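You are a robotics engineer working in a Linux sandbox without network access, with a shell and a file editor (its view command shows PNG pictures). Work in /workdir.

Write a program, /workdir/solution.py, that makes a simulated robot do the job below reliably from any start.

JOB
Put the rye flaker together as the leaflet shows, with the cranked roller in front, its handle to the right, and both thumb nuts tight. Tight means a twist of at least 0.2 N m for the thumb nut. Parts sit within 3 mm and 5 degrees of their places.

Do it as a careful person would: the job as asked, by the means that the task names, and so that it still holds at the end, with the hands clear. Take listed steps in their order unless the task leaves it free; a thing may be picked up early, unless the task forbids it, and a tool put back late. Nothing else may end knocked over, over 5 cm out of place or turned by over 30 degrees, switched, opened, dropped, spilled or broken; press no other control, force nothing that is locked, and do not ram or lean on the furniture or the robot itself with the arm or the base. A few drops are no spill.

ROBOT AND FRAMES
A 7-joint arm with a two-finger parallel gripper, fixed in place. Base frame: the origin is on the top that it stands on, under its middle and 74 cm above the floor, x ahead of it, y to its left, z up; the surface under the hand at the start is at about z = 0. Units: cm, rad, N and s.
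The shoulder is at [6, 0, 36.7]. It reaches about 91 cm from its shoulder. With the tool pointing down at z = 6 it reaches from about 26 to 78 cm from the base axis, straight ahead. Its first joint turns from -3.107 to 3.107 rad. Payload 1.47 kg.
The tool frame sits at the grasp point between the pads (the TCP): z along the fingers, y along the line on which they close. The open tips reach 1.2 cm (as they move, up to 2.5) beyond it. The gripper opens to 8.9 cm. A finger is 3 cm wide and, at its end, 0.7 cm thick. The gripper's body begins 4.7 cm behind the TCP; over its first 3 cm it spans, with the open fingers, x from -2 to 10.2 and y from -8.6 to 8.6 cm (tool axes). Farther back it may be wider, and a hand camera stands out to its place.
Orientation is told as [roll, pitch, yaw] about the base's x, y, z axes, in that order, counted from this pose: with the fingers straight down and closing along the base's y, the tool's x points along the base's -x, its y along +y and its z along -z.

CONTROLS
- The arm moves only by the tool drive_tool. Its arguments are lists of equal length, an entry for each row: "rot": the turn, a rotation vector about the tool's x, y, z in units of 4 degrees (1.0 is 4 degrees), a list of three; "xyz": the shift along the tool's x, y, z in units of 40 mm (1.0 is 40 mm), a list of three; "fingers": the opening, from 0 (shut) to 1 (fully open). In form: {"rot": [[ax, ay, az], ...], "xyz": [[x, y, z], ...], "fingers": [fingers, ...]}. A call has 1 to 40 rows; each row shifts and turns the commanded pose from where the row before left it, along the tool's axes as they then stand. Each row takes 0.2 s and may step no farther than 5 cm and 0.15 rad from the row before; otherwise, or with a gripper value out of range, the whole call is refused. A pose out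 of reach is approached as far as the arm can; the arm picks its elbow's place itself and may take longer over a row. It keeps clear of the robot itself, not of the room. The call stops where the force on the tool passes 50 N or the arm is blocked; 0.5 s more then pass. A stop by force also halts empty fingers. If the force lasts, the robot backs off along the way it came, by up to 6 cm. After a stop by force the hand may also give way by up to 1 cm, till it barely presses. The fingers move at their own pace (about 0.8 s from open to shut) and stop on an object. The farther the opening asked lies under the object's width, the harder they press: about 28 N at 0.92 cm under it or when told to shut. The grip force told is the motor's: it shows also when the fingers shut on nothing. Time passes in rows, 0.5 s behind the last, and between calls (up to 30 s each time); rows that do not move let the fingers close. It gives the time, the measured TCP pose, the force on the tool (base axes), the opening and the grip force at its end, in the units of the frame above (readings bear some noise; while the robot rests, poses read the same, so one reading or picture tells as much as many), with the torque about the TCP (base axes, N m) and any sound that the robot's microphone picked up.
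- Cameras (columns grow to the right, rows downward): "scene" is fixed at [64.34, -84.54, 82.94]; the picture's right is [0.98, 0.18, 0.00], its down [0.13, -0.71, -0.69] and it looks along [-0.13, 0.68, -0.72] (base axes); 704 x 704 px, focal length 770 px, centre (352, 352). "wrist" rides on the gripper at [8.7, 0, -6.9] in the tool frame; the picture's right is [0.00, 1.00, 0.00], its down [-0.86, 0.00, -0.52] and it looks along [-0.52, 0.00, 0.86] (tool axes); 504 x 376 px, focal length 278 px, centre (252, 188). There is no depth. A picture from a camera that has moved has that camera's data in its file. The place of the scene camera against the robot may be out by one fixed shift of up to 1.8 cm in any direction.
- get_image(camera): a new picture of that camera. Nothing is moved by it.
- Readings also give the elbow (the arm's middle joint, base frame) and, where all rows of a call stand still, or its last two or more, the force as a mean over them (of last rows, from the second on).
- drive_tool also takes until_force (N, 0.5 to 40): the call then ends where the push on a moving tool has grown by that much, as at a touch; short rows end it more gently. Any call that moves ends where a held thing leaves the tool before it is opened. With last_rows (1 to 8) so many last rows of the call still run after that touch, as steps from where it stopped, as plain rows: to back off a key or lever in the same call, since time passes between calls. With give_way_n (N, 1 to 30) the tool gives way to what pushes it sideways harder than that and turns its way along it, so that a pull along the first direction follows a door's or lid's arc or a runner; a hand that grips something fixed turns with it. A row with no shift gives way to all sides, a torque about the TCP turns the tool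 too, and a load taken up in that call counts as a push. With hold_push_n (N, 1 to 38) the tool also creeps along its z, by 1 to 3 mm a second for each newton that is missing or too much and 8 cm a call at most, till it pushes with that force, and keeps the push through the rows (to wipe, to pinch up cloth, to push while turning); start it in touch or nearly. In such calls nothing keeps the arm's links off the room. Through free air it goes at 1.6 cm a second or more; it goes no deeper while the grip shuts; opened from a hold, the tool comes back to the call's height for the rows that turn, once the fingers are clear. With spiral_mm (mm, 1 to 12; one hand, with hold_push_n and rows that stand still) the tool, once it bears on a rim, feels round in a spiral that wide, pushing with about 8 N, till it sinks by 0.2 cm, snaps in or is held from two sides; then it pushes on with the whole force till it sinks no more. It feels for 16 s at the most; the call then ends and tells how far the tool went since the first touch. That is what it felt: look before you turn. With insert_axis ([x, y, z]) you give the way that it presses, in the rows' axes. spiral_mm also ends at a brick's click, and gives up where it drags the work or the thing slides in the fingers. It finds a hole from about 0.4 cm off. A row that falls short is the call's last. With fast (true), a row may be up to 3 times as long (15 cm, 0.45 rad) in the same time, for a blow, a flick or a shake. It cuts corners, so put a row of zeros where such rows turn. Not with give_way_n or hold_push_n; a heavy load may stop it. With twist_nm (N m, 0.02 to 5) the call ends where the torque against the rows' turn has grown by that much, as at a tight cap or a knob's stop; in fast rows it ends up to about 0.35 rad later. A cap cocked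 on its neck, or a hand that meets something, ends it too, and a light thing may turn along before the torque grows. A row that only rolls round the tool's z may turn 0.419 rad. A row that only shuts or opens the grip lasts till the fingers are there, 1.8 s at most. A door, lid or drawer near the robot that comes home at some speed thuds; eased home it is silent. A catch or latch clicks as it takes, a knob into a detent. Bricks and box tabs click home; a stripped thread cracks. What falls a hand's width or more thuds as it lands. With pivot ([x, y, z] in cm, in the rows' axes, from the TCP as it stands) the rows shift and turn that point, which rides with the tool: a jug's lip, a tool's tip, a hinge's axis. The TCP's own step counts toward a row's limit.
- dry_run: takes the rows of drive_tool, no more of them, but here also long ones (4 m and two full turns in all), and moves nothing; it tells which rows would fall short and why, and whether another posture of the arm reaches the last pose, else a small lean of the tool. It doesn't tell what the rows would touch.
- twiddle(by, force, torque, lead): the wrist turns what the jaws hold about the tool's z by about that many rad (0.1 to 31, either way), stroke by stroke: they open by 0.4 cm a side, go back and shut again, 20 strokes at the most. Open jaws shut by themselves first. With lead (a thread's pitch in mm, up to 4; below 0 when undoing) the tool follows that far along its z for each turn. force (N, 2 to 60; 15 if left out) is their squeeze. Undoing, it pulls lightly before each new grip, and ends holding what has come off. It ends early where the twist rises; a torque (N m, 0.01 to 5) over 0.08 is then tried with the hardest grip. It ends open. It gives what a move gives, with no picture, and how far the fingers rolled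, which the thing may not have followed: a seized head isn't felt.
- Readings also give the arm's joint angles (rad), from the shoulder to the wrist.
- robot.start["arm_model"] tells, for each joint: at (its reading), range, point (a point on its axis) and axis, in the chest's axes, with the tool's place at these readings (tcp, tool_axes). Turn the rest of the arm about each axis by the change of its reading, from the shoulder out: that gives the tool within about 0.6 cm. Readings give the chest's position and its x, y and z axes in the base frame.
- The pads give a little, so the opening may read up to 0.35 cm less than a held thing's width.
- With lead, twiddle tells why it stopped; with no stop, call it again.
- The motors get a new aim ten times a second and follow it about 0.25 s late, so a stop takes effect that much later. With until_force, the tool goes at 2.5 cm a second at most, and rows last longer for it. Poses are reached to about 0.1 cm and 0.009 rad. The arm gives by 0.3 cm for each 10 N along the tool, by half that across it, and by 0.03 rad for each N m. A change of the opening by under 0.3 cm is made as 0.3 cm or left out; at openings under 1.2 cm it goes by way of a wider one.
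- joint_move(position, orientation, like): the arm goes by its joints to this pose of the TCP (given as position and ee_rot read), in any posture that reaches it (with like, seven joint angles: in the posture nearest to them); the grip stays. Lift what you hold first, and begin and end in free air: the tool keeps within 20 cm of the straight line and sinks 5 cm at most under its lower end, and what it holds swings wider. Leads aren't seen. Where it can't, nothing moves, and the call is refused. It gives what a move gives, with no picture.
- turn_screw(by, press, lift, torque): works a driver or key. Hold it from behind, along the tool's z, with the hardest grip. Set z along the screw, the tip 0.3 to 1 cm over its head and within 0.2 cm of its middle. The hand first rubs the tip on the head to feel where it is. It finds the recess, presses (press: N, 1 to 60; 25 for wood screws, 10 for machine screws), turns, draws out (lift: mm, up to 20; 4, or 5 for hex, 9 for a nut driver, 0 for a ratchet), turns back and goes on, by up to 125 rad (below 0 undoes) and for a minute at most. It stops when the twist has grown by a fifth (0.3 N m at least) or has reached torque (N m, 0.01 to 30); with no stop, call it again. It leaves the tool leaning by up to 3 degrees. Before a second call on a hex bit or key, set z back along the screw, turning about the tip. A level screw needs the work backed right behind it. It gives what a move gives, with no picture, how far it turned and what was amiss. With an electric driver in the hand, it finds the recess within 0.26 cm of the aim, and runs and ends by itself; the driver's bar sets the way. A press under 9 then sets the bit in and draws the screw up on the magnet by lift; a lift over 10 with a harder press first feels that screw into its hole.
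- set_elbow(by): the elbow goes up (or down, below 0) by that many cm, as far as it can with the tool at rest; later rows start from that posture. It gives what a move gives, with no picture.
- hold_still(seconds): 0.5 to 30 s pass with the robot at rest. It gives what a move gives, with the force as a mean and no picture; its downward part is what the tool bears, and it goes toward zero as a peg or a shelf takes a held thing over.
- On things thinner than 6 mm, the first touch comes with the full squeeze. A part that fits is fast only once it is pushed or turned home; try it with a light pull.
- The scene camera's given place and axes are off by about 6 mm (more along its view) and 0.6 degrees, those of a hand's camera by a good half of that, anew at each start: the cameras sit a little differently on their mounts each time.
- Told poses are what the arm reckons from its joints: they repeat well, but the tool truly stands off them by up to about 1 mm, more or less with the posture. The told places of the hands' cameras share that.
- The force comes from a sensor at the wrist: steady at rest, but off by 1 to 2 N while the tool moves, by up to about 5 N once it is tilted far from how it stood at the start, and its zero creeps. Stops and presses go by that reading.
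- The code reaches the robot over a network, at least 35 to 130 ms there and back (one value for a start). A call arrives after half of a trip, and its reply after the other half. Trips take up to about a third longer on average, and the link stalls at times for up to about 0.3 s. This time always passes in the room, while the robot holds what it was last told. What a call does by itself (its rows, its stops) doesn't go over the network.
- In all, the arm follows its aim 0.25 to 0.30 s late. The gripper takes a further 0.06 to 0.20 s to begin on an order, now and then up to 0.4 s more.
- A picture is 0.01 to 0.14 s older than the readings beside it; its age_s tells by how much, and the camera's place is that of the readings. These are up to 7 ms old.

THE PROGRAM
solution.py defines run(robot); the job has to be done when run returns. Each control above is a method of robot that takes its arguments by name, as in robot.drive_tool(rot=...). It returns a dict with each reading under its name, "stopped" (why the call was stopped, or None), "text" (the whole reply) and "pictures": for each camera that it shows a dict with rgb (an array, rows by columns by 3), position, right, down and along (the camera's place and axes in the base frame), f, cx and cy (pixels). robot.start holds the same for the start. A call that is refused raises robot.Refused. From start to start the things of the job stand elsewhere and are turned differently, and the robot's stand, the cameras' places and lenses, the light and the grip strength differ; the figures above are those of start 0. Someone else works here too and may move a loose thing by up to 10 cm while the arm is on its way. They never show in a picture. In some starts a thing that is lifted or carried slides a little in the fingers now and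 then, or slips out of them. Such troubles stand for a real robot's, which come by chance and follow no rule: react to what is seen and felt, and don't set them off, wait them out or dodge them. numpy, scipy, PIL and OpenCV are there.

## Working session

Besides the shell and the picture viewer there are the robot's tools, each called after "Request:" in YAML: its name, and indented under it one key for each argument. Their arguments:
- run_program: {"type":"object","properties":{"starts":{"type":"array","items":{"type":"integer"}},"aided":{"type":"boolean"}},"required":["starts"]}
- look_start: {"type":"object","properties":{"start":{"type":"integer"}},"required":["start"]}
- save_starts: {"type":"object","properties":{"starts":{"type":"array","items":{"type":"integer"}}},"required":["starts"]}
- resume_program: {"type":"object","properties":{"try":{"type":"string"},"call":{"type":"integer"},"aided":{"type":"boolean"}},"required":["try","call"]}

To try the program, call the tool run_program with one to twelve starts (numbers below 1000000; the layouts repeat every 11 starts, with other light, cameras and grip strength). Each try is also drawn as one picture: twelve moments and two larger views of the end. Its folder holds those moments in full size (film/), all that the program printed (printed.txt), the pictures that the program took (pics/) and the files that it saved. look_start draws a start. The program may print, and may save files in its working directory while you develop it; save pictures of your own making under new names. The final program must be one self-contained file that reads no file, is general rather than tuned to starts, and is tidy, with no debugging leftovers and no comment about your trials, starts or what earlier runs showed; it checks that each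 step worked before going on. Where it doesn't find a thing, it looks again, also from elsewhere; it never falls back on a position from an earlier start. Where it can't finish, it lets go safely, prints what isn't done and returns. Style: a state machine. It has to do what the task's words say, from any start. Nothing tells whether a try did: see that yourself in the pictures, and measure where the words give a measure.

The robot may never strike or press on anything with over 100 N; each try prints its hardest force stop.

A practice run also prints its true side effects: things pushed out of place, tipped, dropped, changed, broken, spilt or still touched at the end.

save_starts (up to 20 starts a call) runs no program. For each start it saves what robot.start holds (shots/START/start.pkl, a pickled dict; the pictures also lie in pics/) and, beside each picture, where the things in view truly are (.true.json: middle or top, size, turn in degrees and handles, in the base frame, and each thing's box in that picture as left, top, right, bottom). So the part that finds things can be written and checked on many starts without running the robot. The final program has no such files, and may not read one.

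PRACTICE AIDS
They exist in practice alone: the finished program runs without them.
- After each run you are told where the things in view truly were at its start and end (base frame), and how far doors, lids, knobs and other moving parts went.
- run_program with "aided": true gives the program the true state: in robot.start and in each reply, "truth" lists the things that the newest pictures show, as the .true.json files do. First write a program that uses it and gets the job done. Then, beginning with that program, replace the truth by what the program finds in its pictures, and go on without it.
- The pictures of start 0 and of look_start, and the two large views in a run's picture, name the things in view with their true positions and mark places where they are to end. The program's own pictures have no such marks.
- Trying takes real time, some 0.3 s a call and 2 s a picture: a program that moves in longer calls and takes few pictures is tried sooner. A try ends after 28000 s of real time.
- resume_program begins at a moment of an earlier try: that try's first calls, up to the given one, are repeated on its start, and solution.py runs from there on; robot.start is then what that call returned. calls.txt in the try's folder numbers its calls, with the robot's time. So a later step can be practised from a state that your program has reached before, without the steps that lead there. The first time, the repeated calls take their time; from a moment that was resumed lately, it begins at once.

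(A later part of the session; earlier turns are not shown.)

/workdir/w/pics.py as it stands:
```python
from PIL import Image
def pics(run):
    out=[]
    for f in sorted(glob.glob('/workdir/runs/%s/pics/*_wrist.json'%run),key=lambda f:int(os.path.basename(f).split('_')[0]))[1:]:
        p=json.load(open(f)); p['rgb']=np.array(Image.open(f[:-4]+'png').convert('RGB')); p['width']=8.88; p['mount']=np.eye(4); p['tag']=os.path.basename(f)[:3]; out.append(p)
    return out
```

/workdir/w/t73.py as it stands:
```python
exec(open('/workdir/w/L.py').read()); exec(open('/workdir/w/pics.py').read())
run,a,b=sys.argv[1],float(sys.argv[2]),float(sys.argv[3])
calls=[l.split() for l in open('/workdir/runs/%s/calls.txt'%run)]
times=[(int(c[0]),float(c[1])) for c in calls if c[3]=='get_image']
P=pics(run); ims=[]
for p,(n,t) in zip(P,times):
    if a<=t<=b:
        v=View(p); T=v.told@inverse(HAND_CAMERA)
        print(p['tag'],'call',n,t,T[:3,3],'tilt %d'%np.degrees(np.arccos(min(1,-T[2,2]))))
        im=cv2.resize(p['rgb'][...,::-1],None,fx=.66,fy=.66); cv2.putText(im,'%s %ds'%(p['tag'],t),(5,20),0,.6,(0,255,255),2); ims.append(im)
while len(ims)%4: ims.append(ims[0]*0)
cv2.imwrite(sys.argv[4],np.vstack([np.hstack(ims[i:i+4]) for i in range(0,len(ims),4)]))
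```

View /workdir/runs/064_start146/film.png

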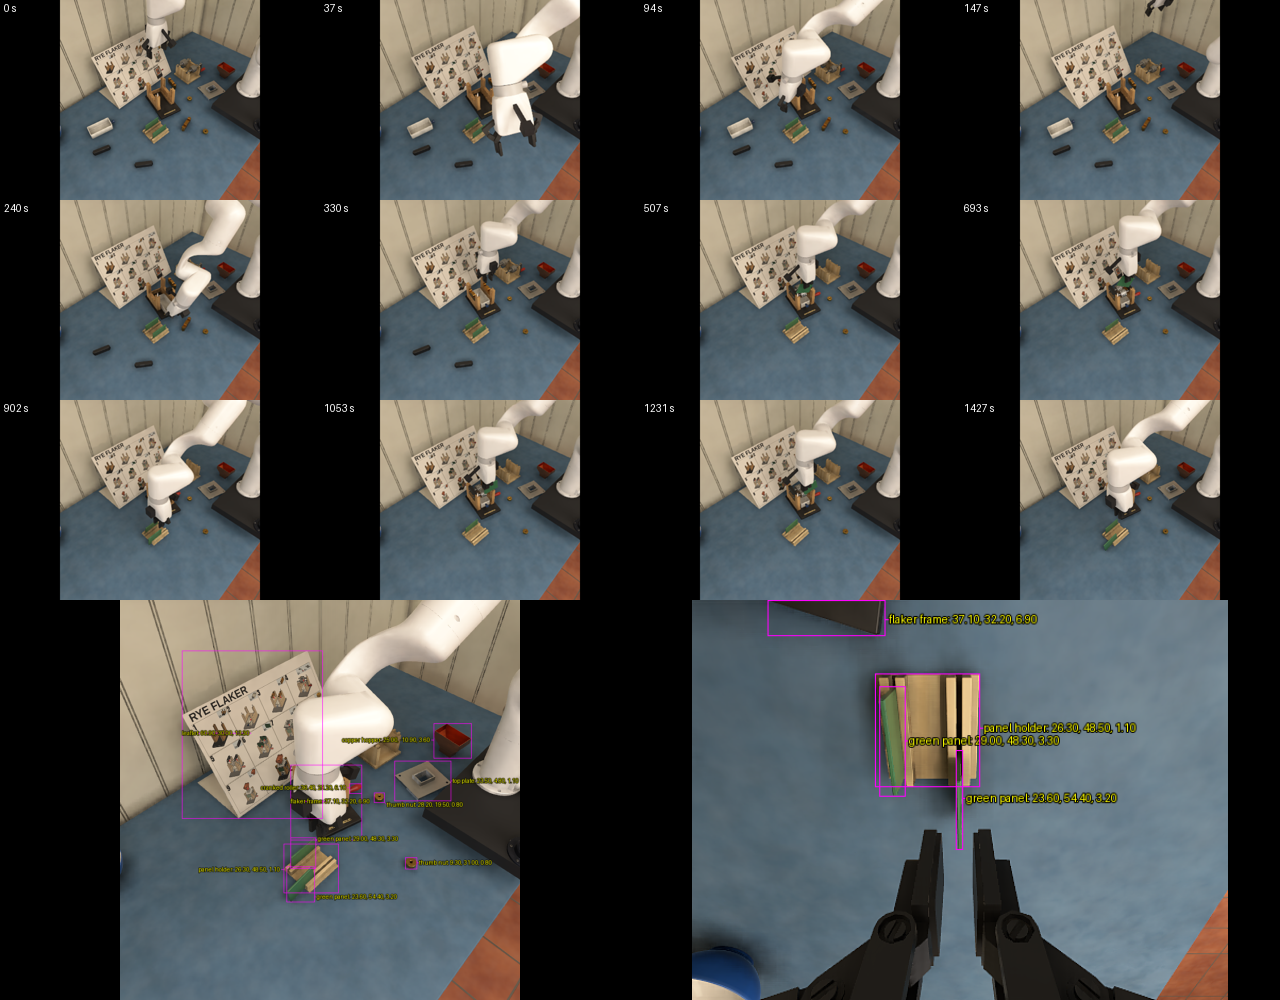

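```bash
cd /workdir && cat src/j_job.py src/h_hand.py
```

```text
# ---------------------------------------------------------------- the job

MOST_TRIES = 40  # plans and troubles in one step
MOST_PUSHES = 4  # after so many the catcher is as far in as it goes


class Job:
    """The state machine. Each state is a method that returns the next state; a Trouble leads to `recover`."""

    def __init__(self, robot):
        self.robot, self.hand = robot, Hand(robot)
        self.arm, self.world, self.planner = self.hand.arm, self.hand.world, self.hand.planner
        self.eyes = Eyes(self.hand)
        self.step = self.thing = self.grip = self.path = None
        self.parking = False  # the thing in hand is only to be set down elsewhere
        self.fallen = set()  # the kinds of which a part may have fallen
        self.homes = {}  # where the rest or the holder stood before the hand may have shifted it
        self.tries = collections.Counter()

    def run(self):
        state = self.rise
        while state:
            try:
                state = state()
            except Exception as trouble:  # whatever it is, the part in hand must not be left hanging
                print("trouble:", trouble)
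                state = None if state == self.give_up else self.recover

    @property
    def frame(self):
        return self.world.one("frame")

    def seat(self, height=0.0):
        """The pose of the part that far over its seat."""
        return shifted(self.frame.T @ self.path[-1], height * UP)

    def shift(self, carrier, grip, end):
        """Go over the rest or the holder and, if it is still there, slide it to this pose."""
        before = carrier.T
        self.arm.grip(grip.opening)
        self.hand.travel(backed(grip.tool(before), APPROACH))
        if self.eyes.measure(carrier, self.hand.look()) and gap(before, carrier.T)[0] < 1.0:
            self.hand.slide_along(carrier, grip, end)

    # ------------------------------------------------------------ getting to know the table

    def rise(self):
        """See where the table is, and bring the hand over it."""
        self.world.add_table(View(self.robot.start["pictures"]["scene"]))
        self.hand.climb()
        return self.survey

    def survey(self):
        """Look over the table for the leaflet and the frame."""
        eyes, world = self.eyes, self.world
        self.tries[None] += 4
        eyes.scan()
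        if eyes.views and not world.one("leaflet"):
            eyes.spot_leaflet()
        if not world.one("leaflet"):
            raise Trouble("the leaflet was not found")
        world.unknown = 11.0
        T, score = eyes.search("frame", world.cells(), [np.eye(4)], eyes.views)
        if score < DOUBTFUL:
            raise Trouble("the frame was not found")
        world.things.append(Thing("frame", T))
        return self.calibrate

    def calibrate(self):
        """See the frame from all sides; that tells how the camera sits on the hand."""
        eyes, frame, leaflet, views = self.eyes, self.frame, self.world.one("leaflet"), []
        for turn in (-2.4, -0.8, 0.8, 2.4):
            views += self.hand.look_at(frame.at + 7 * UP, 22.0, turns=(turn, 0.8 * turn, 1.15 * turn), pitches=(0, 0.2))
        if len(views) < 3 or not eyes.calibrate(frame, views):
            self.world.forget(frame)
            eyes.views = []
            raise Trouble("the frame does not look as it should")
        eyes.views += views
        leaflet.T = eyes.fit_leaflet([leaflet.T])[0]
        return self.find

    def find(self):
        """Look for the missing parts: where one was lost, then all over the table, then lying in any way."""
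        eyes, world, lost = self.eyes, self.world, self.hand.lost
        world.unknown, self.hand.lost = 11.0, None
        if lost is not None:
            eyes.look_into_loss(lost, self.step)
        eyes.spot_parts(world.cells() if lost is None else world.cells(lost, 25.0), self.fallen)
        for scan in range(3):
            if world.missing():
                eyes.scan()
                eyes.spot_parts(world.cells(), self.fallen | set(world.missing() if scan else ()))
        world.unknown, eyes.views = 8.5, []
        if world.missing():
            print("not found:", ", ".join(world.missing()))
        return self.choose

    # ------------------------------------------------------------ taking a part

    def choose(self):
        """Take up the leaflet's next step."""
        self.step = next((step for step in STEPS if step not in self.world.seated), None)
        if self.step is None:
            return self.put_back if self.homes else self.inspect
        return self.plan if self.world.loose(self.step.kind) or self.hand.lost is not None else self.give_up

    def plan(self):
        """Choose a part and a grip; a part may first have to go to a better place."""
        self.tries[self.step] += 1
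        if self.tries[self.step] > MOST_TRIES:
            return self.give_up
        if self.hand.lost is not None:
            return self.find
        self.thing = self.world.loose(self.step.kind)[0]
        if self.thing.kind == "catcher" and self.thing.carrier:
            return self.push
        for bend in (BENT, STRETCHED):
            self.arm.joints.low[3] = bend
            if move := self.planner.move_for(self.step):
                self.thing, self.grip, self.parking = move
                return self.reach
        return self.drag

    def drag(self):
        """Draw a part that can't be gripped where it lies into the open, under the shut fingers."""
        arm, hand = self.arm, self.hand
        thing = self.thing = max(self.world.loose(self.step.kind), key=lambda part: part.fallen)
        way = None if thing.carrier else self.planner.dragging(thing)
        self.tries[self.step] += 3
        if way is None:
            return self.make_room
        tool, by = way
        self.fallen.add(thing.kind)
        for carrier in self.world.carriers_near(thing, 2.0):
            self.homes.setdefault(carrier.kind, carrier.T)
        arm.grip(0.0)
        hand.travel(backed(tool, APPROACH))
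        if not hand.feel(backed(tool, 1.5), 5.0, 2.5) and hand.feel(backed(tool, -0.5), 4.0, 1.0):
            hand.line(shifted(arm.aim, -0.25 * UP))
            hand.feel(shifted(arm.aim, by), 20.0, 2.5)
        hand.lose(thing, arm.tool[:3, 3])
        hand.line(backed(arm.aim, APPROACH), speed=10.0)
        return self.plan

    def make_room(self):
        """Slide the rest or the holder into the open where it keeps the fingers from a part."""
        planner, thing = self.planner, self.thing
        for carrier in self.world.carriers_near(thing, 5.0):
            if way := planner.sliding(carrier, [shifted(carrier.T, by) for by in planner.outlets(carrier)], [thing]):
                self.homes.setdefault(carrier.kind, carrier.T)
                self.shift(carrier, *way)
                if not thing.carrier:  # it may have come along, or dropped off
                    self.fallen.add(thing.kind)
                    self.hand.lose(thing, (thing.middle + carrier.at) / 2)
                return self.plan
        print(f"no way to bring the {thing.kind} to its seat")
        return self.give_up

    def reach(self):
        """Go over the part and look at it once more: it or a neighbour may have been moved."""
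        thing, grip, before = self.thing, self.grip, self.thing.T
        self.arm.grip(grip.opening)
        self.hand.travel(backed(grip.tool(before), APPROACH))
        view = self.hand.look()
        if not self.eyes.measure(thing, view):
            self.hand.lose(thing if thing.carrier in (None, self.frame) else thing.carrier, thing.middle)
            raise Trouble(f"the {thing.kind} is not where it was")
        far, angle = gap(before, thing.T)
        if self.eyes.notice_changes(view, [thing, thing.carrier]) or far > 1.5 or angle > 0.3:
            return self.plan
        return self.take if np.isfinite(self.planner.pick_cost(thing, thing.T, grip)) else self.plan

    def take(self):
        """Come down round the part, grip it and lift it clear."""
        hand, thing = self.hand, self.thing
        tool = self.grip.tool(thing.T)
        hand.line(backed(tool, 5.5))
        if hand.feel(backed(tool, 4.0), 5.0, 2.5) or not self.eyes.still_there(thing, hand.look()):
            raise Trouble(f"the {thing.kind} is no longer before the fingers")
        if hand.feel(tool, 5.0, 2.5) and gap(self.arm.tool, tool)[0] > 0.2:
            raise Trouble(f"the fingers met something on the way to the {thing.kind}")
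        guided = thing.carrier is self.frame
        hand.close_on(thing, self.grip)
        if not guided:
            hand.line(shifted(tool, LIFT * UP), speed=8.0)
        elif hand.feel(shifted(tool, (self.step.entry + 0.6) * UP), 10.0, 2.5):
            return self.screw if thing.kind == "nut" else self.insert
        return self.park if self.parking else self.carry

    def park(self):
        """Set the part down on a free place, or in its rest or holder."""
        hand, thing, grip = self.hand, self.thing, self.grip
        seating = self.planner.seating(thing, self.step) if thing.kind == self.step.kind else ()
        parking = functools.partial(self.planner.parking, thing, thing.T, grip)
        place, grip.place = parking(seating) or grip.place or parking(()), None
        if place is None:
            raise Trouble(f"no place to set the {thing.kind} down")
        T, carrier = place
        hand.travel(grip.tool(shifted(T, 5 * UP)))
        hand.unloaded = self.arm.rest()
        view = hand.look()
        with contextlib.suppress(Trouble):  # a part that hangs askew is set down all the same
            hand.follow_slide(view)
        if carrier:
            slot = inverse(carrier.T) @ T
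            self.eyes.measure(carrier, view)
            T = carrier.T @ slot
        hand.bring(shifted(T, (MOST_SLIDE + 0.5) * UP), speed=8.0, settle=1)
        hand.lead(T, 0.5 if carrier else MOST_SLIDE)
        hand.let_go(T @ inverse(roll_of(thing.kind, T)) if carrier else T, carrier)  # a crank swings down
        if grip.topples:
            self.fallen.add(thing.kind)
            hand.lose(thing, thing.middle)
        return self.plan

    # ------------------------------------------------------------ seating it

    def carry(self):
        """Bring the part over its seat."""
        planner, thing = self.planner, self.thing
        self.path = planner.way_in(thing, planner.ways_in(thing, self.step), self.grip)[1]
        if self.path is None:
            return self.park
        self.hand.travel(self.grip.tool(self.frame.T @ self.path[0]))
        return self.align

    def align(self):
        """Measure the part and the frame in one picture, from high up and again just over the guides."""
        hand = self.hand
        hand.unloaded = self.arm.rest()
        for height in (1.1, 0.7):
            view = hand.look()
            slid = hand.follow_slide(view)
            if not self.eyes.measure_frame(view):
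                if not self.eyes.measure(self.frame, view):
                    raise Trouble("the frame is not where it was")
                return self.back_out
            if slid and self.planner.way_in(self.thing, [(0, self.path)], self.grip)[1] is None:
                return self.back_out
            hand.bring(shifted(self.frame.T @ self.path[1], (self.step.entry + height) * UP), speed=8.0, settle=2)
        return {"catcher": self.slide, "nut": self.screw}.get(self.step.kind, self.insert)

    def insert(self):
        self.hand.lead(self.seat(), min(1.3, self.step.entry - 0.5))
        self.hand.let_go(self.seat(), self.frame)
        return self.check

    def slide(self):
        """Lower the catcher before its rails and slide it in as far as the hand can go."""
        hand, start = self.hand, self.frame.T @ self.path[1]
        hand.lead(shifted(start, -0.1 * UP), 0.6)
        hand.line(shifted(self.arm.aim, 0.15 * UP))
        hand.lead(self.seat(), 0.3, self.frame.T[:3, 1], beyond=0.0)
        hand.let_go(self.seat(-0.1), self.frame)
        return self.push

    def push(self):
        """See that the catcher stands no farther out than it was left, and push it home."""
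        hand, catcher, frame = self.hand, self.thing, self.frame.T
        out = placed(inverse(frame), catcher.at)[1]
        way = self.planner.shove(out, [catcher], 0.2)
        if way is None:
            raise Trouble("no room to push the catcher")
        opening, (above, start, end, away) = way
        self.arm.grip(opening)
        hand.travel(above)
        self.eyes.in_seat(catcher, self.step, [hand.look()])
        if catcher not in self.world.things:
            raise Trouble("the catcher is not between its rails")
        if placed(inverse(frame), catcher.at)[1] < out - 0.35:
            return self.plan
        if hand.feel(start, 5.0, 2.5):
            catcher.T = frame @ pose((0, out - 0.8, FLOOR))
            raise Trouble("the fingers met something before the catcher")
        self.tries["push"] += 1
        hand.feel(end, min(3.0 + 2 * self.tries["push"], 20.0), 2.0)
        short = (inverse(frame) @ (end - self.arm.tool))[1, 3] - OVER_PUSH
        hand.line(away, speed=10.0, settle=1)
        catcher.T = frame @ pose((0, -short, FLOOR))
        return self.plan if short > 0.35 and self.tries["push"] < MOST_PUSHES else self.check

    def screw(self):
        """Put the nut on its stud, run it down, and turn it till it has borne the tight twist twice in a row."""
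        hand, arm, tight = self.hand, self.arm, []
        hand.lead(self.seat(THREAD_START), 0.55)
        for _ in range(2):
            if hand.left_to(self.seat(), -UP) > 0.15:
                arm.run_down()
        arm.grip(self.grip.loose + 0.3)
        while tight[-2:] != [True, True] and len(tight) < 12:
            tight.append(arm.stroke(self.seat(0.45 + tip_reach(self.grip.width))[:3, 3], self.grip.loose + 0.3))
        hand.gripped = 0.0
        hand.let_go(self.seat(), self.frame)
        if not all(tight[-2:]):
            raise Trouble("the nut does not come tight")
        return self.check

    def check(self):
        """See that the part sits in its seat."""
        view = self.hand.look()
        self.eyes.measure_frame(view)
        if not self.eyes.in_seat(self.thing, self.step, [view]):
            raise Trouble(f"the {self.thing.kind} does not sit in its seat")
        self.world.seated[self.step] = self.thing
        return self.choose

    # ------------------------------------------------------------ troubles and the end

    def recover(self):
        """Get clear of whatever went wrong, and go on from what is known now."""
        arm, hand = self.arm, self.hand
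        self.tries[self.step] += 2
        if self.tries[self.step] > MOST_TRIES:
            return self.give_up
        if self.step is None:
            return self.find if self.frame else self.rise
        self.planner.snags.append(arm.aim)
        if hand.load:
            return self.back_out
        if self.thing not in self.world.things and self.thing.carrier in (None, self.frame):
            self.fallen.add(self.thing.kind)
        arm.grip(max(arm.opening, arm.width, self.grip.loose if self.grip else 0.0))
        if arm.aim[2, 3] < STUD_TOP + 4:
            arm.feel(backed(arm.aim, APPROACH), 10.0)
        if sum(gap(arm.aim, T)[0] < 1 for T in self.planner.snags) > 2:
            hand.climb()
        return self.plan

    def back_out(self):
        """Draw the held part out of its guides; try again once, and after that grip it anew."""
        arm, frame = self.arm, self.frame
        self.tries[self.step] += 1
        rise = STUD_TOP + 1.5 - self.planner.lowest(arm.aim, arm.width, self.hand.load)
        if np.linalg.norm((arm.aim[:3, 3] - frame.at)[:2]) > 18:
            rise = LIFT
        self.hand.feel(shifted(arm.aim, max(rise, 0.5) * UP), 20.0, 2.5)
        return self.park if self.parking or self.tries[self.step] % 6 < 3 else self.carry

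    def put_back(self):
        """Slide the rest or the holder back if it was shifted, or has come along with a dragged part."""
        kind, home = self.homes.popitem()
        self.tries[kind] += 1
        carrier = self.eyes.spot_again(kind, home[:3, 3])
        if carrier:
            home = closest_turn(kind, home, carrier.T)
            far, angle = gap(home, carrier.T)
            if far < 2.0 and angle < 0.25:
                return self.choose
            way = self.planner.sliding(carrier, [between(carrier.T, home, share) for share in (1.0, 0.85, 0.7)])
            if way and self.tries[kind] < 5:
                self.homes[kind] = home
                self.shift(carrier, *way)
                return self.put_back
        print(f"not done: putting the {kind} back in its place")
        return self.choose

    def inspect(self):
        """Look at the whole flaker from the front, where it also shows if the catcher has crept out again."""
        eyes, world, frame = self.eyes, self.world, self.frame
        front = yaw_of(frame.T) - PI / 2 - self.arm.joints.bearing(frame.at)
        eyes.look_round(placed(frame.T, (0, -4, 8)), 30.0, (front - 0.6, front, front + 0.6), (-0.1, -0.25, 0.05, 0.2))
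        views, eyes.views = eyes.views, []
        for view in views:
            eyes.measure_frame(view)
        for step, thing in list(world.seated.items()):
            shown = sum(len(visible_edges(thing.shape, thing.T, view, world.shapes([thing]))[0]) for view in views)
            pushable = step.kind == "catcher" and self.tries["push"] < MOST_PUSHES
            if shown > 100 and (not eyes.in_seat(thing, step, views) or pushable and eyes.crept_out(thing, views)):
                del world.seated[step]
                return self.choose
        print("the flaker is together")
        return None

    def give_up(self):
        """Set down what is held, go clear and tell what is left."""
        arm, hand = self.arm, self.hand
        try:
            if hand.load:
                self.park()
        except (Trouble, self.robot.Refused):
            if hand.load:
                arm.feel(shifted(arm.aim, -arm.aim[2, 3] * UP), 4.0)
                arm.grip(self.grip.loose)
        arm.feel(shifted(arm.aim, APPROACH * UP), 10.0)
        print("not done:", ", ".join(step.kind for step in STEPS if step not in self.world.seated))
        return None


def run(robot):
    Job(robot).run()


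# ---------------------------------------------------------------- moving with and without a part

MOST_SLIDE = 3.0  # how far a part may slide down in the fingers and still hang in them


class Trouble(Exception):
    """A step has gone wrong."""


class Hand:
    """The arm's moves round the known things, and the part that it holds."""

    def __init__(self, robot):
        self.robot, self.arm = robot, Arm(robot)
        self.world = World(self.arm.joints)
        self.planner = Planner(self.world)
        self.mount = np.eye(4)  # how the camera sits, against how it is told to
        self.load = None  # the held thing and its grip
        self.looks = None  # its shape, with the edges that showed when it was gripped
        self.gripped = 0.0  # the opening at which the fingers stopped on it
        self.unloaded = np.zeros(3)  # the force that is read while it touches nothing
        self.lost = None  # where a thing went missing

    def lose(self, thing, where):
        self.world.forget(thing)
        self.lost = where * (1, 1, 0)

    def check_load(self):
        shut_on = self.gripped > 0.3 and self.arm.width < self.gripped - min(0.6, 0.6 * self.gripped)
        if self.load and (self.arm.let_go or shut_on):
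            thing, self.load = self.load[0], None
            self.lose(thing, self.arm.tool[:3, 3])
            raise Trouble(f"the {thing.kind} has left the fingers")

    def line(self, T, **options):
        there = max(gap(self.arm.aim, T)) < 1e-3 or self.arm.line(T, **options)
        self.check_load()
        if not there:
            raise Trouble("a straight move fell short")

    def feel(self, T, force, speed):
        touched = self.arm.feel(T, force, speed)
        self.check_load()
        return touched

    def climb(self):
        """Go high over the table, away from the walls and from the arm itself."""
        arm, world = self.arm, self.world
        cells = world.cells(radius=55.0)
        cramped = np.maximum(18 - world.inside_rim(cells), 0) + np.maximum(38 - arm.joints.radius(cells.T), 0)
        roomy = cells[np.argmin(np.linalg.norm(cells - arm.aim[:3, 3], axis=1) + 5 * cramped)]
        for x, y in (arm.aim[:2, 3], roomy[:2]):
            arm.line(pose((x, y, 36.0), arm.aim[:3, :3]))
        arm.unwind()

    def travel(self, goal, detour=True):
        """Go to a pose over all that stands between."""
        arm, joints, planner = self.arm, self.arm.joints, self.planner
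        for _ in range(6):
            route = planner.route(arm.aim, arm.q, goal, arm.width, self.load)
            if route is None:
                break
            up, down, q_end = route
            for T in up:
                self.line(T)
            if planner.sweep_is_clear(arm.q, q_end, arm.width, self.load, MODEL_ERROR):  # from the posture it took
                return self.swing_and_sink(down, q_end)
        if not detour:
            planner.barred.append(goal)
            raise Trouble("no free way")
        bearing = (joints.bearing(goal[:3, 3]) + joints.bearing(arm.aim[:3, 3])) / 2
        self.travel(tool_pose(joints.shoulder + placed(spin(2, bearing), (44, 0, 0)), bearing + PI), False)
        return self.travel(goal, False)

    def swing_and_sink(self, down, q_end):
        """Swing to the top of a way down, where the arm has this posture, and follow that way."""
        arm = self.arm
        pieces = int(np.abs((q_end - arm.q) * (1, 1, 1, 1, 0.7, 1, 0.2)).max() / 1.2) + 1
        for k, q in enumerate(np.linspace(arm.q, q_end, pieces + 1)[1:], 1):
            there = arm.swing(down[-1] if k == pieces else arm.joints.forward(q)[0], q)
            self.check_load()
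            if not there:
                self.planner.barred.append(down[0])
                raise Trouble("the arm would not swing there")
        for T in down[-2::-1]:
            self.line(T, settle=int(T is down[0]))

    def look(self):
        arm = self.arm
        view = View(self.robot.get_image(camera="wrist")["pictures"]["wrist"], self.mount)
        arm.aim = view.told @ inverse(HAND_CAMERA)
        view.blockers = [(finger_shape(arm.width), arm.aim), (STAND, np.eye(4))]
        if self.load:
            self.load[0].T = arm.aim @ self.load[1].hold
        return view

    def look_at(self, target, distance, **options):
        """A list with a picture of the target, or an empty one if the camera can't get there."""
        self.arm.grip(FULL_OPEN)
        for T in itertools.islice(self.planner.viewpoints(target, distance, **options), 3):
            try:
                self.travel(T, detour=False)
            except Trouble:
                continue
            return [self.look()]
        return []

    def close_on(self, thing, grip):
        """Shut the fingers on the thing between them."""
        arm, planned = self.arm, grip.tool(thing.T)
        arm.grip(grip.width - 1.2)
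        arm.rest(2)
        empty = arm.width < 0.1 and grip.width > 0.3
        if empty or not -0.5 < arm.width - grip.width < 0.3:
            raise Trouble(f"the fingers missed the {thing.kind}")
        view = self.look()
        off = inverse(planned) @ arm.aim
        grip.hold = pose(-off[:3, 3] * (1, 0, 1)) @ spin(1, -turn_vector(off[:3, :3])[1]) @ grip.hold
        T, others = arm.aim @ grip.hold, self.world.shapes([thing])
        shown, whole = (len(visible_edges(thing.shape, T, view, hiding)[0]) for hiding in (others, ()))
        self.looks = thing.shape
        if shown > 0.6 * whole:
            if fit(thing.shape, T, [view], others, 0.3, IN_HAND, arm.aim)[1] < 0.3:
                raise Trouble(f"the {thing.kind} is not in the fingers as it should be")
            self.looks = traced(thing.shape, T, view, others)
        self.load, self.gripped, thing.carrier = (thing, grip), arm.width, None

    def let_go(self, T, carrier):
        """Leave the held part at this pose and rise."""
        self.check_load()
        (thing, grip), self.load = self.load, None
        thing.T, thing.carrier, thing.propped = T, carrier, False
        self.arm.grip(grip.loose)
        self.arm.rest(1)
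        self.line(shifted(self.arm.aim, APPROACH * UP), speed=10.0, settle=1)

    def slide_along(self, thing, grip, T):
        """Come down round a thing, slide it along the table to a pose and rise."""
        arm = self.arm
        if not self.feel(grip.tool(thing.T), 5.0, 2.5):
            arm.grip(grip.width - 1.2)
            self.feel(grip.tool(shifted(T, 0.1 * UP)), 12.0, 2.5)
            self.world.move(thing, arm.aim @ grip.hold)
            arm.grip(grip.loose)
        self.line(shifted(arm.aim, APPROACH * UP), speed=10.0)

    def follow_slide(self, view):
        """Correct the grip if the part has slid between the fingers. True if it has."""
        (thing, grip), tool = self.load, self.arm.aim
        held = tool @ grip.hold
        sagged, sag = best_of(fit(self.looks, shifted(held, -far * UP), [view], (), 0.2, SAGGED)
                              for far in np.arange(0.1, MOST_SLIDE, 0.3))
        fits = [(held, agreement(self.looks, held, [view]) + 0.16), (sagged, sag + 0.08)]
        if self.looks is not thing.shape and len(self.looks.points) > 200:
            fits += [fit(self.looks, T, [view], (), far, SLIPPED, tool) for T in (held, sagged) for far in (0.3, 1.0)]
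        thing.T, score = best_of(fits)
        if score < 0.4:
            raise Trouble(f"the {thing.kind} is not in the fingers as it should be")
        grip.hold = inverse(tool) @ thing.T
        return thing.T is not held

    def bring(self, T, **options):
        """Move the held part straight to a pose."""
        self.line(self.load[1].tool(T), **options)

    def left_to(self, T, way):
        """How far the held part still has to go along this way."""
        return (self.load[1].tool(T)[:3, 3] - self.arm.tool[:3, 3]) @ way

    def lead(self, T, within, way=-UP, beyond=0.6):
        """Lead the held part along a way till it rests at T, or `within` that much of it.

        Where it catches, the hand gives way to the sideways push; where it meets a flat, it tries beside.
        """
        arm, first, before = self.arm, self.arm.aim[:3, 3], np.inf
        beside = (circle(np.zeros(3), way, radius, 6)[0][k] for radius in (0.2, 0.35, 0.5) for k in (0, 3, 1, 4, 2, 5))
        for _ in range(18):
            self.feel(shifted(arm.aim, (self.left_to(T, way) + beyond) * way), 4.0, 2.0)
            left, touch = self.left_to(T, way), arm.aim
            if left < 0.15 or before - 0.05 < left < within:
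                return
            arm.drive([shifted(touch, 0.15 * way)] * 3)
            push, before = arm.force - self.unloaded, left
            against = -push @ way
            aside = push + against * way
            if np.linalg.norm(aside) > 0.5 + 0.1 * against:
                step = aside * min(0.03 + 0.04 / np.linalg.norm(aside), 0.14 / np.linalg.norm(aside))
                arm.drive([shifted(touch, step)])
            elif against > 2.5 and left > within:
                step = first + next(beside) - touch[:3, 3]
                arm.drive([shifted(touch, -0.2 * way), shifted(touch, step - (step @ way + 0.2) * way)])
        raise Trouble(f"the {self.load[0].kind} stops {self.left_to(T, way):.1f} cm short of its place")
```

```bash
cd /workdir && python3 w/t73.py 064_start146 410 560 w/a.png; awk '$2>410 && $2<620' runs/064_start146/calls.txt | awk '{printf "%s:%s:%s ", $1,$2,substr($4,1,5)}'
```

```text
287 call 253 411.3 [18.73 63.33  3.2 ] tilt 0
293 call 259 420.2 [40.33 35.81 18.53] tilt 0
295 call 261 422.1 [40.48 35.82 15.89] tilt 0
301 call 267 430.4 [40.51 35.8  19.23] tilt 0
306 call 271 436.2 [36.42 69.28 10.14] tilt 20
309 call 274 438.6 [36.85 70.29  7.37] tilt 19
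313 call 278 443.5 [37.26 71.55  3.56] tilt 20
320 call 285 453.0 [38.47 27.21 18.85] tilt 20
323 call 287 455.0 [38.45 27.25 16.25] tilt 19
334 call 298 468.8 [38.43 27.22 19.58] tilt 20
338 call 302 475.1 [24.37 47.47 14.03] tilt 0
341 call 305 477.7 [24.36 47.32 10.97] tilt 0
346 call 309 482.7 [24.34 47.39  6.94] tilt 0
352 call 315 491.0 [34.36 33.05 21.71] tilt 0
359 call 322 498.6 [34.41 32.96 21.77] tilt 0
361 call 324 500.4 [34.56 33.11 19.61] tilt 0
251:410.2:drive 252:411.2:drive 253:411.3:get_i 254:412.6:drive 255:414.1:drive 256:417.8:joint 257:418.8:drive 258:420.0:drive 259:420.2:get_i 260:422.1:drive 261:422.1:get_i 262:423.6:drive 263:426.3:drive 264:427.4:drive 265:428.2:drive 266:430.2:drive 267:430.4:get_i 268:432.0:drive 269:435.1:joint 270:436.1:drive 271:436.2:get_i 272:437.1:drive 273:438.5:drive 274:438.6:get_i 275:441.1:drive 276:442.3:drive 277:443.4:drive 278:443.5:get_i 279:444.7:drive 280:446.3:drive 281:448.5:joint 282:450.7:joint 283:451.7:drive 284:452.9:drive 285:453.0:get_i 286:454.9:drive 287:455.0:get_i 288:456.6:drive 289:458.0:drive 290:459.3:drive 291:460.1:drive 292:461.1:drive 293:462.4:drive 294:464.6:drive 295:465.9:drive 296:466.7:drive 297:468.7:drive 298:468.8:get_i 299:470.1:drive 300:473.5:joint 301:474.9:drive 302:475.1:get_i 303:476.2:drive 304:477.6:drive 305:477.7:get_i 306:480.1:drive 307:481.5:drive 308:482.6:drive 309:482.7:get_i 310:484.0:drive 311:485.7:drive 312:487.7:joint 313:489.7:drive 314:490.9:drive 315:491.0:get_i 316:492.8:drive 317:494.2:drive 318:495.2:drive 319:496.2:joint 320:497.2:drive 321:498.5:drive 322:498.6:get_i 323:500.3:drive 324:500.4:get_i 325:501.8:drive 326:502.9:drive 327:504.2:drive 328:505.3:drive 329:506.5:drive 330:507.4:drive 331:508.4:drive 332:509.7:drive 333:510.5:drive 334:511.6:drive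 335:512.8:drive 336:513.6:drive 337:514.7:drive 338:515.9:drive 339:516.7:drive 340:517.8:drive 341:519.0:drive 342:519.9:drive 343:520.9:drive 344:522.1:drive 345:522.9:drive 346:524.0:drive 347:525.2:drive 348:526.0:drive 349:527.1:drive 350:528.3:drive 351:529.3:drive 352:530.5:drive 353:531.3:drive 354:532.5:drive 355:533.7:drive 356:534.5:drive 357:536.5:drive 358:537.8:drive 359:538.6:drive 360:539.7:drive 361:540.9:drive 362:541.7:drive 363:542.8:drive 364:544.0:drive 365:544.9:drive 366:545.9:drive 367:547.1:drive 368:548.0:drive 369:549.1:drive 370:550.3:drive 371:551.1:drive 372:552.2:drive 373:553.4:drive 374:554.3:drive 375:555.3:drive 376:556.5:drive 377:559.8:drive 378:560.9:drive 379:562.2:joint 380:563.5:drive 381:564.7:drive 382:564.8:get_i 383:566.3:drive 384:568.9:drive 385:570.1:drive 386:571.1:drive 387:572.3:drive 388:573.5:drive 389:574.5:drive 390:575.7:drive 391:576.9:drive 392:578.0:drive 393:579.1:drive 394:580.3:drive 395:581.3:drive 396:582.5:drive 397:583.8:drive 398:584.8:drive 399:585.9:drive 400:587.1:drive 401:588.2:drive 402:589.4:drive 403:590.6:drive 404:591.6:drive 405:592.7:drive 406:593.9:drive 407:595.0:drive 408:596.1:drive 409:597.3:drive 410:598.2:drive 411:599.2:drive 412:600.4:drive 413:601.5:drive 414:602.7:drive 415:603.9:drive 416:605.0:drive 417:606.2:drive 418:607.4:drive 419:608.4:drive 420:609.6:drive 421:610.8:drive 422:611.8:drive 423:613.0:drive 424:614.2:drive 425:615.2:drive 426:616.4:drive 427:617.6:drive 428:618.6:drive 429:619.8:drive 
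```

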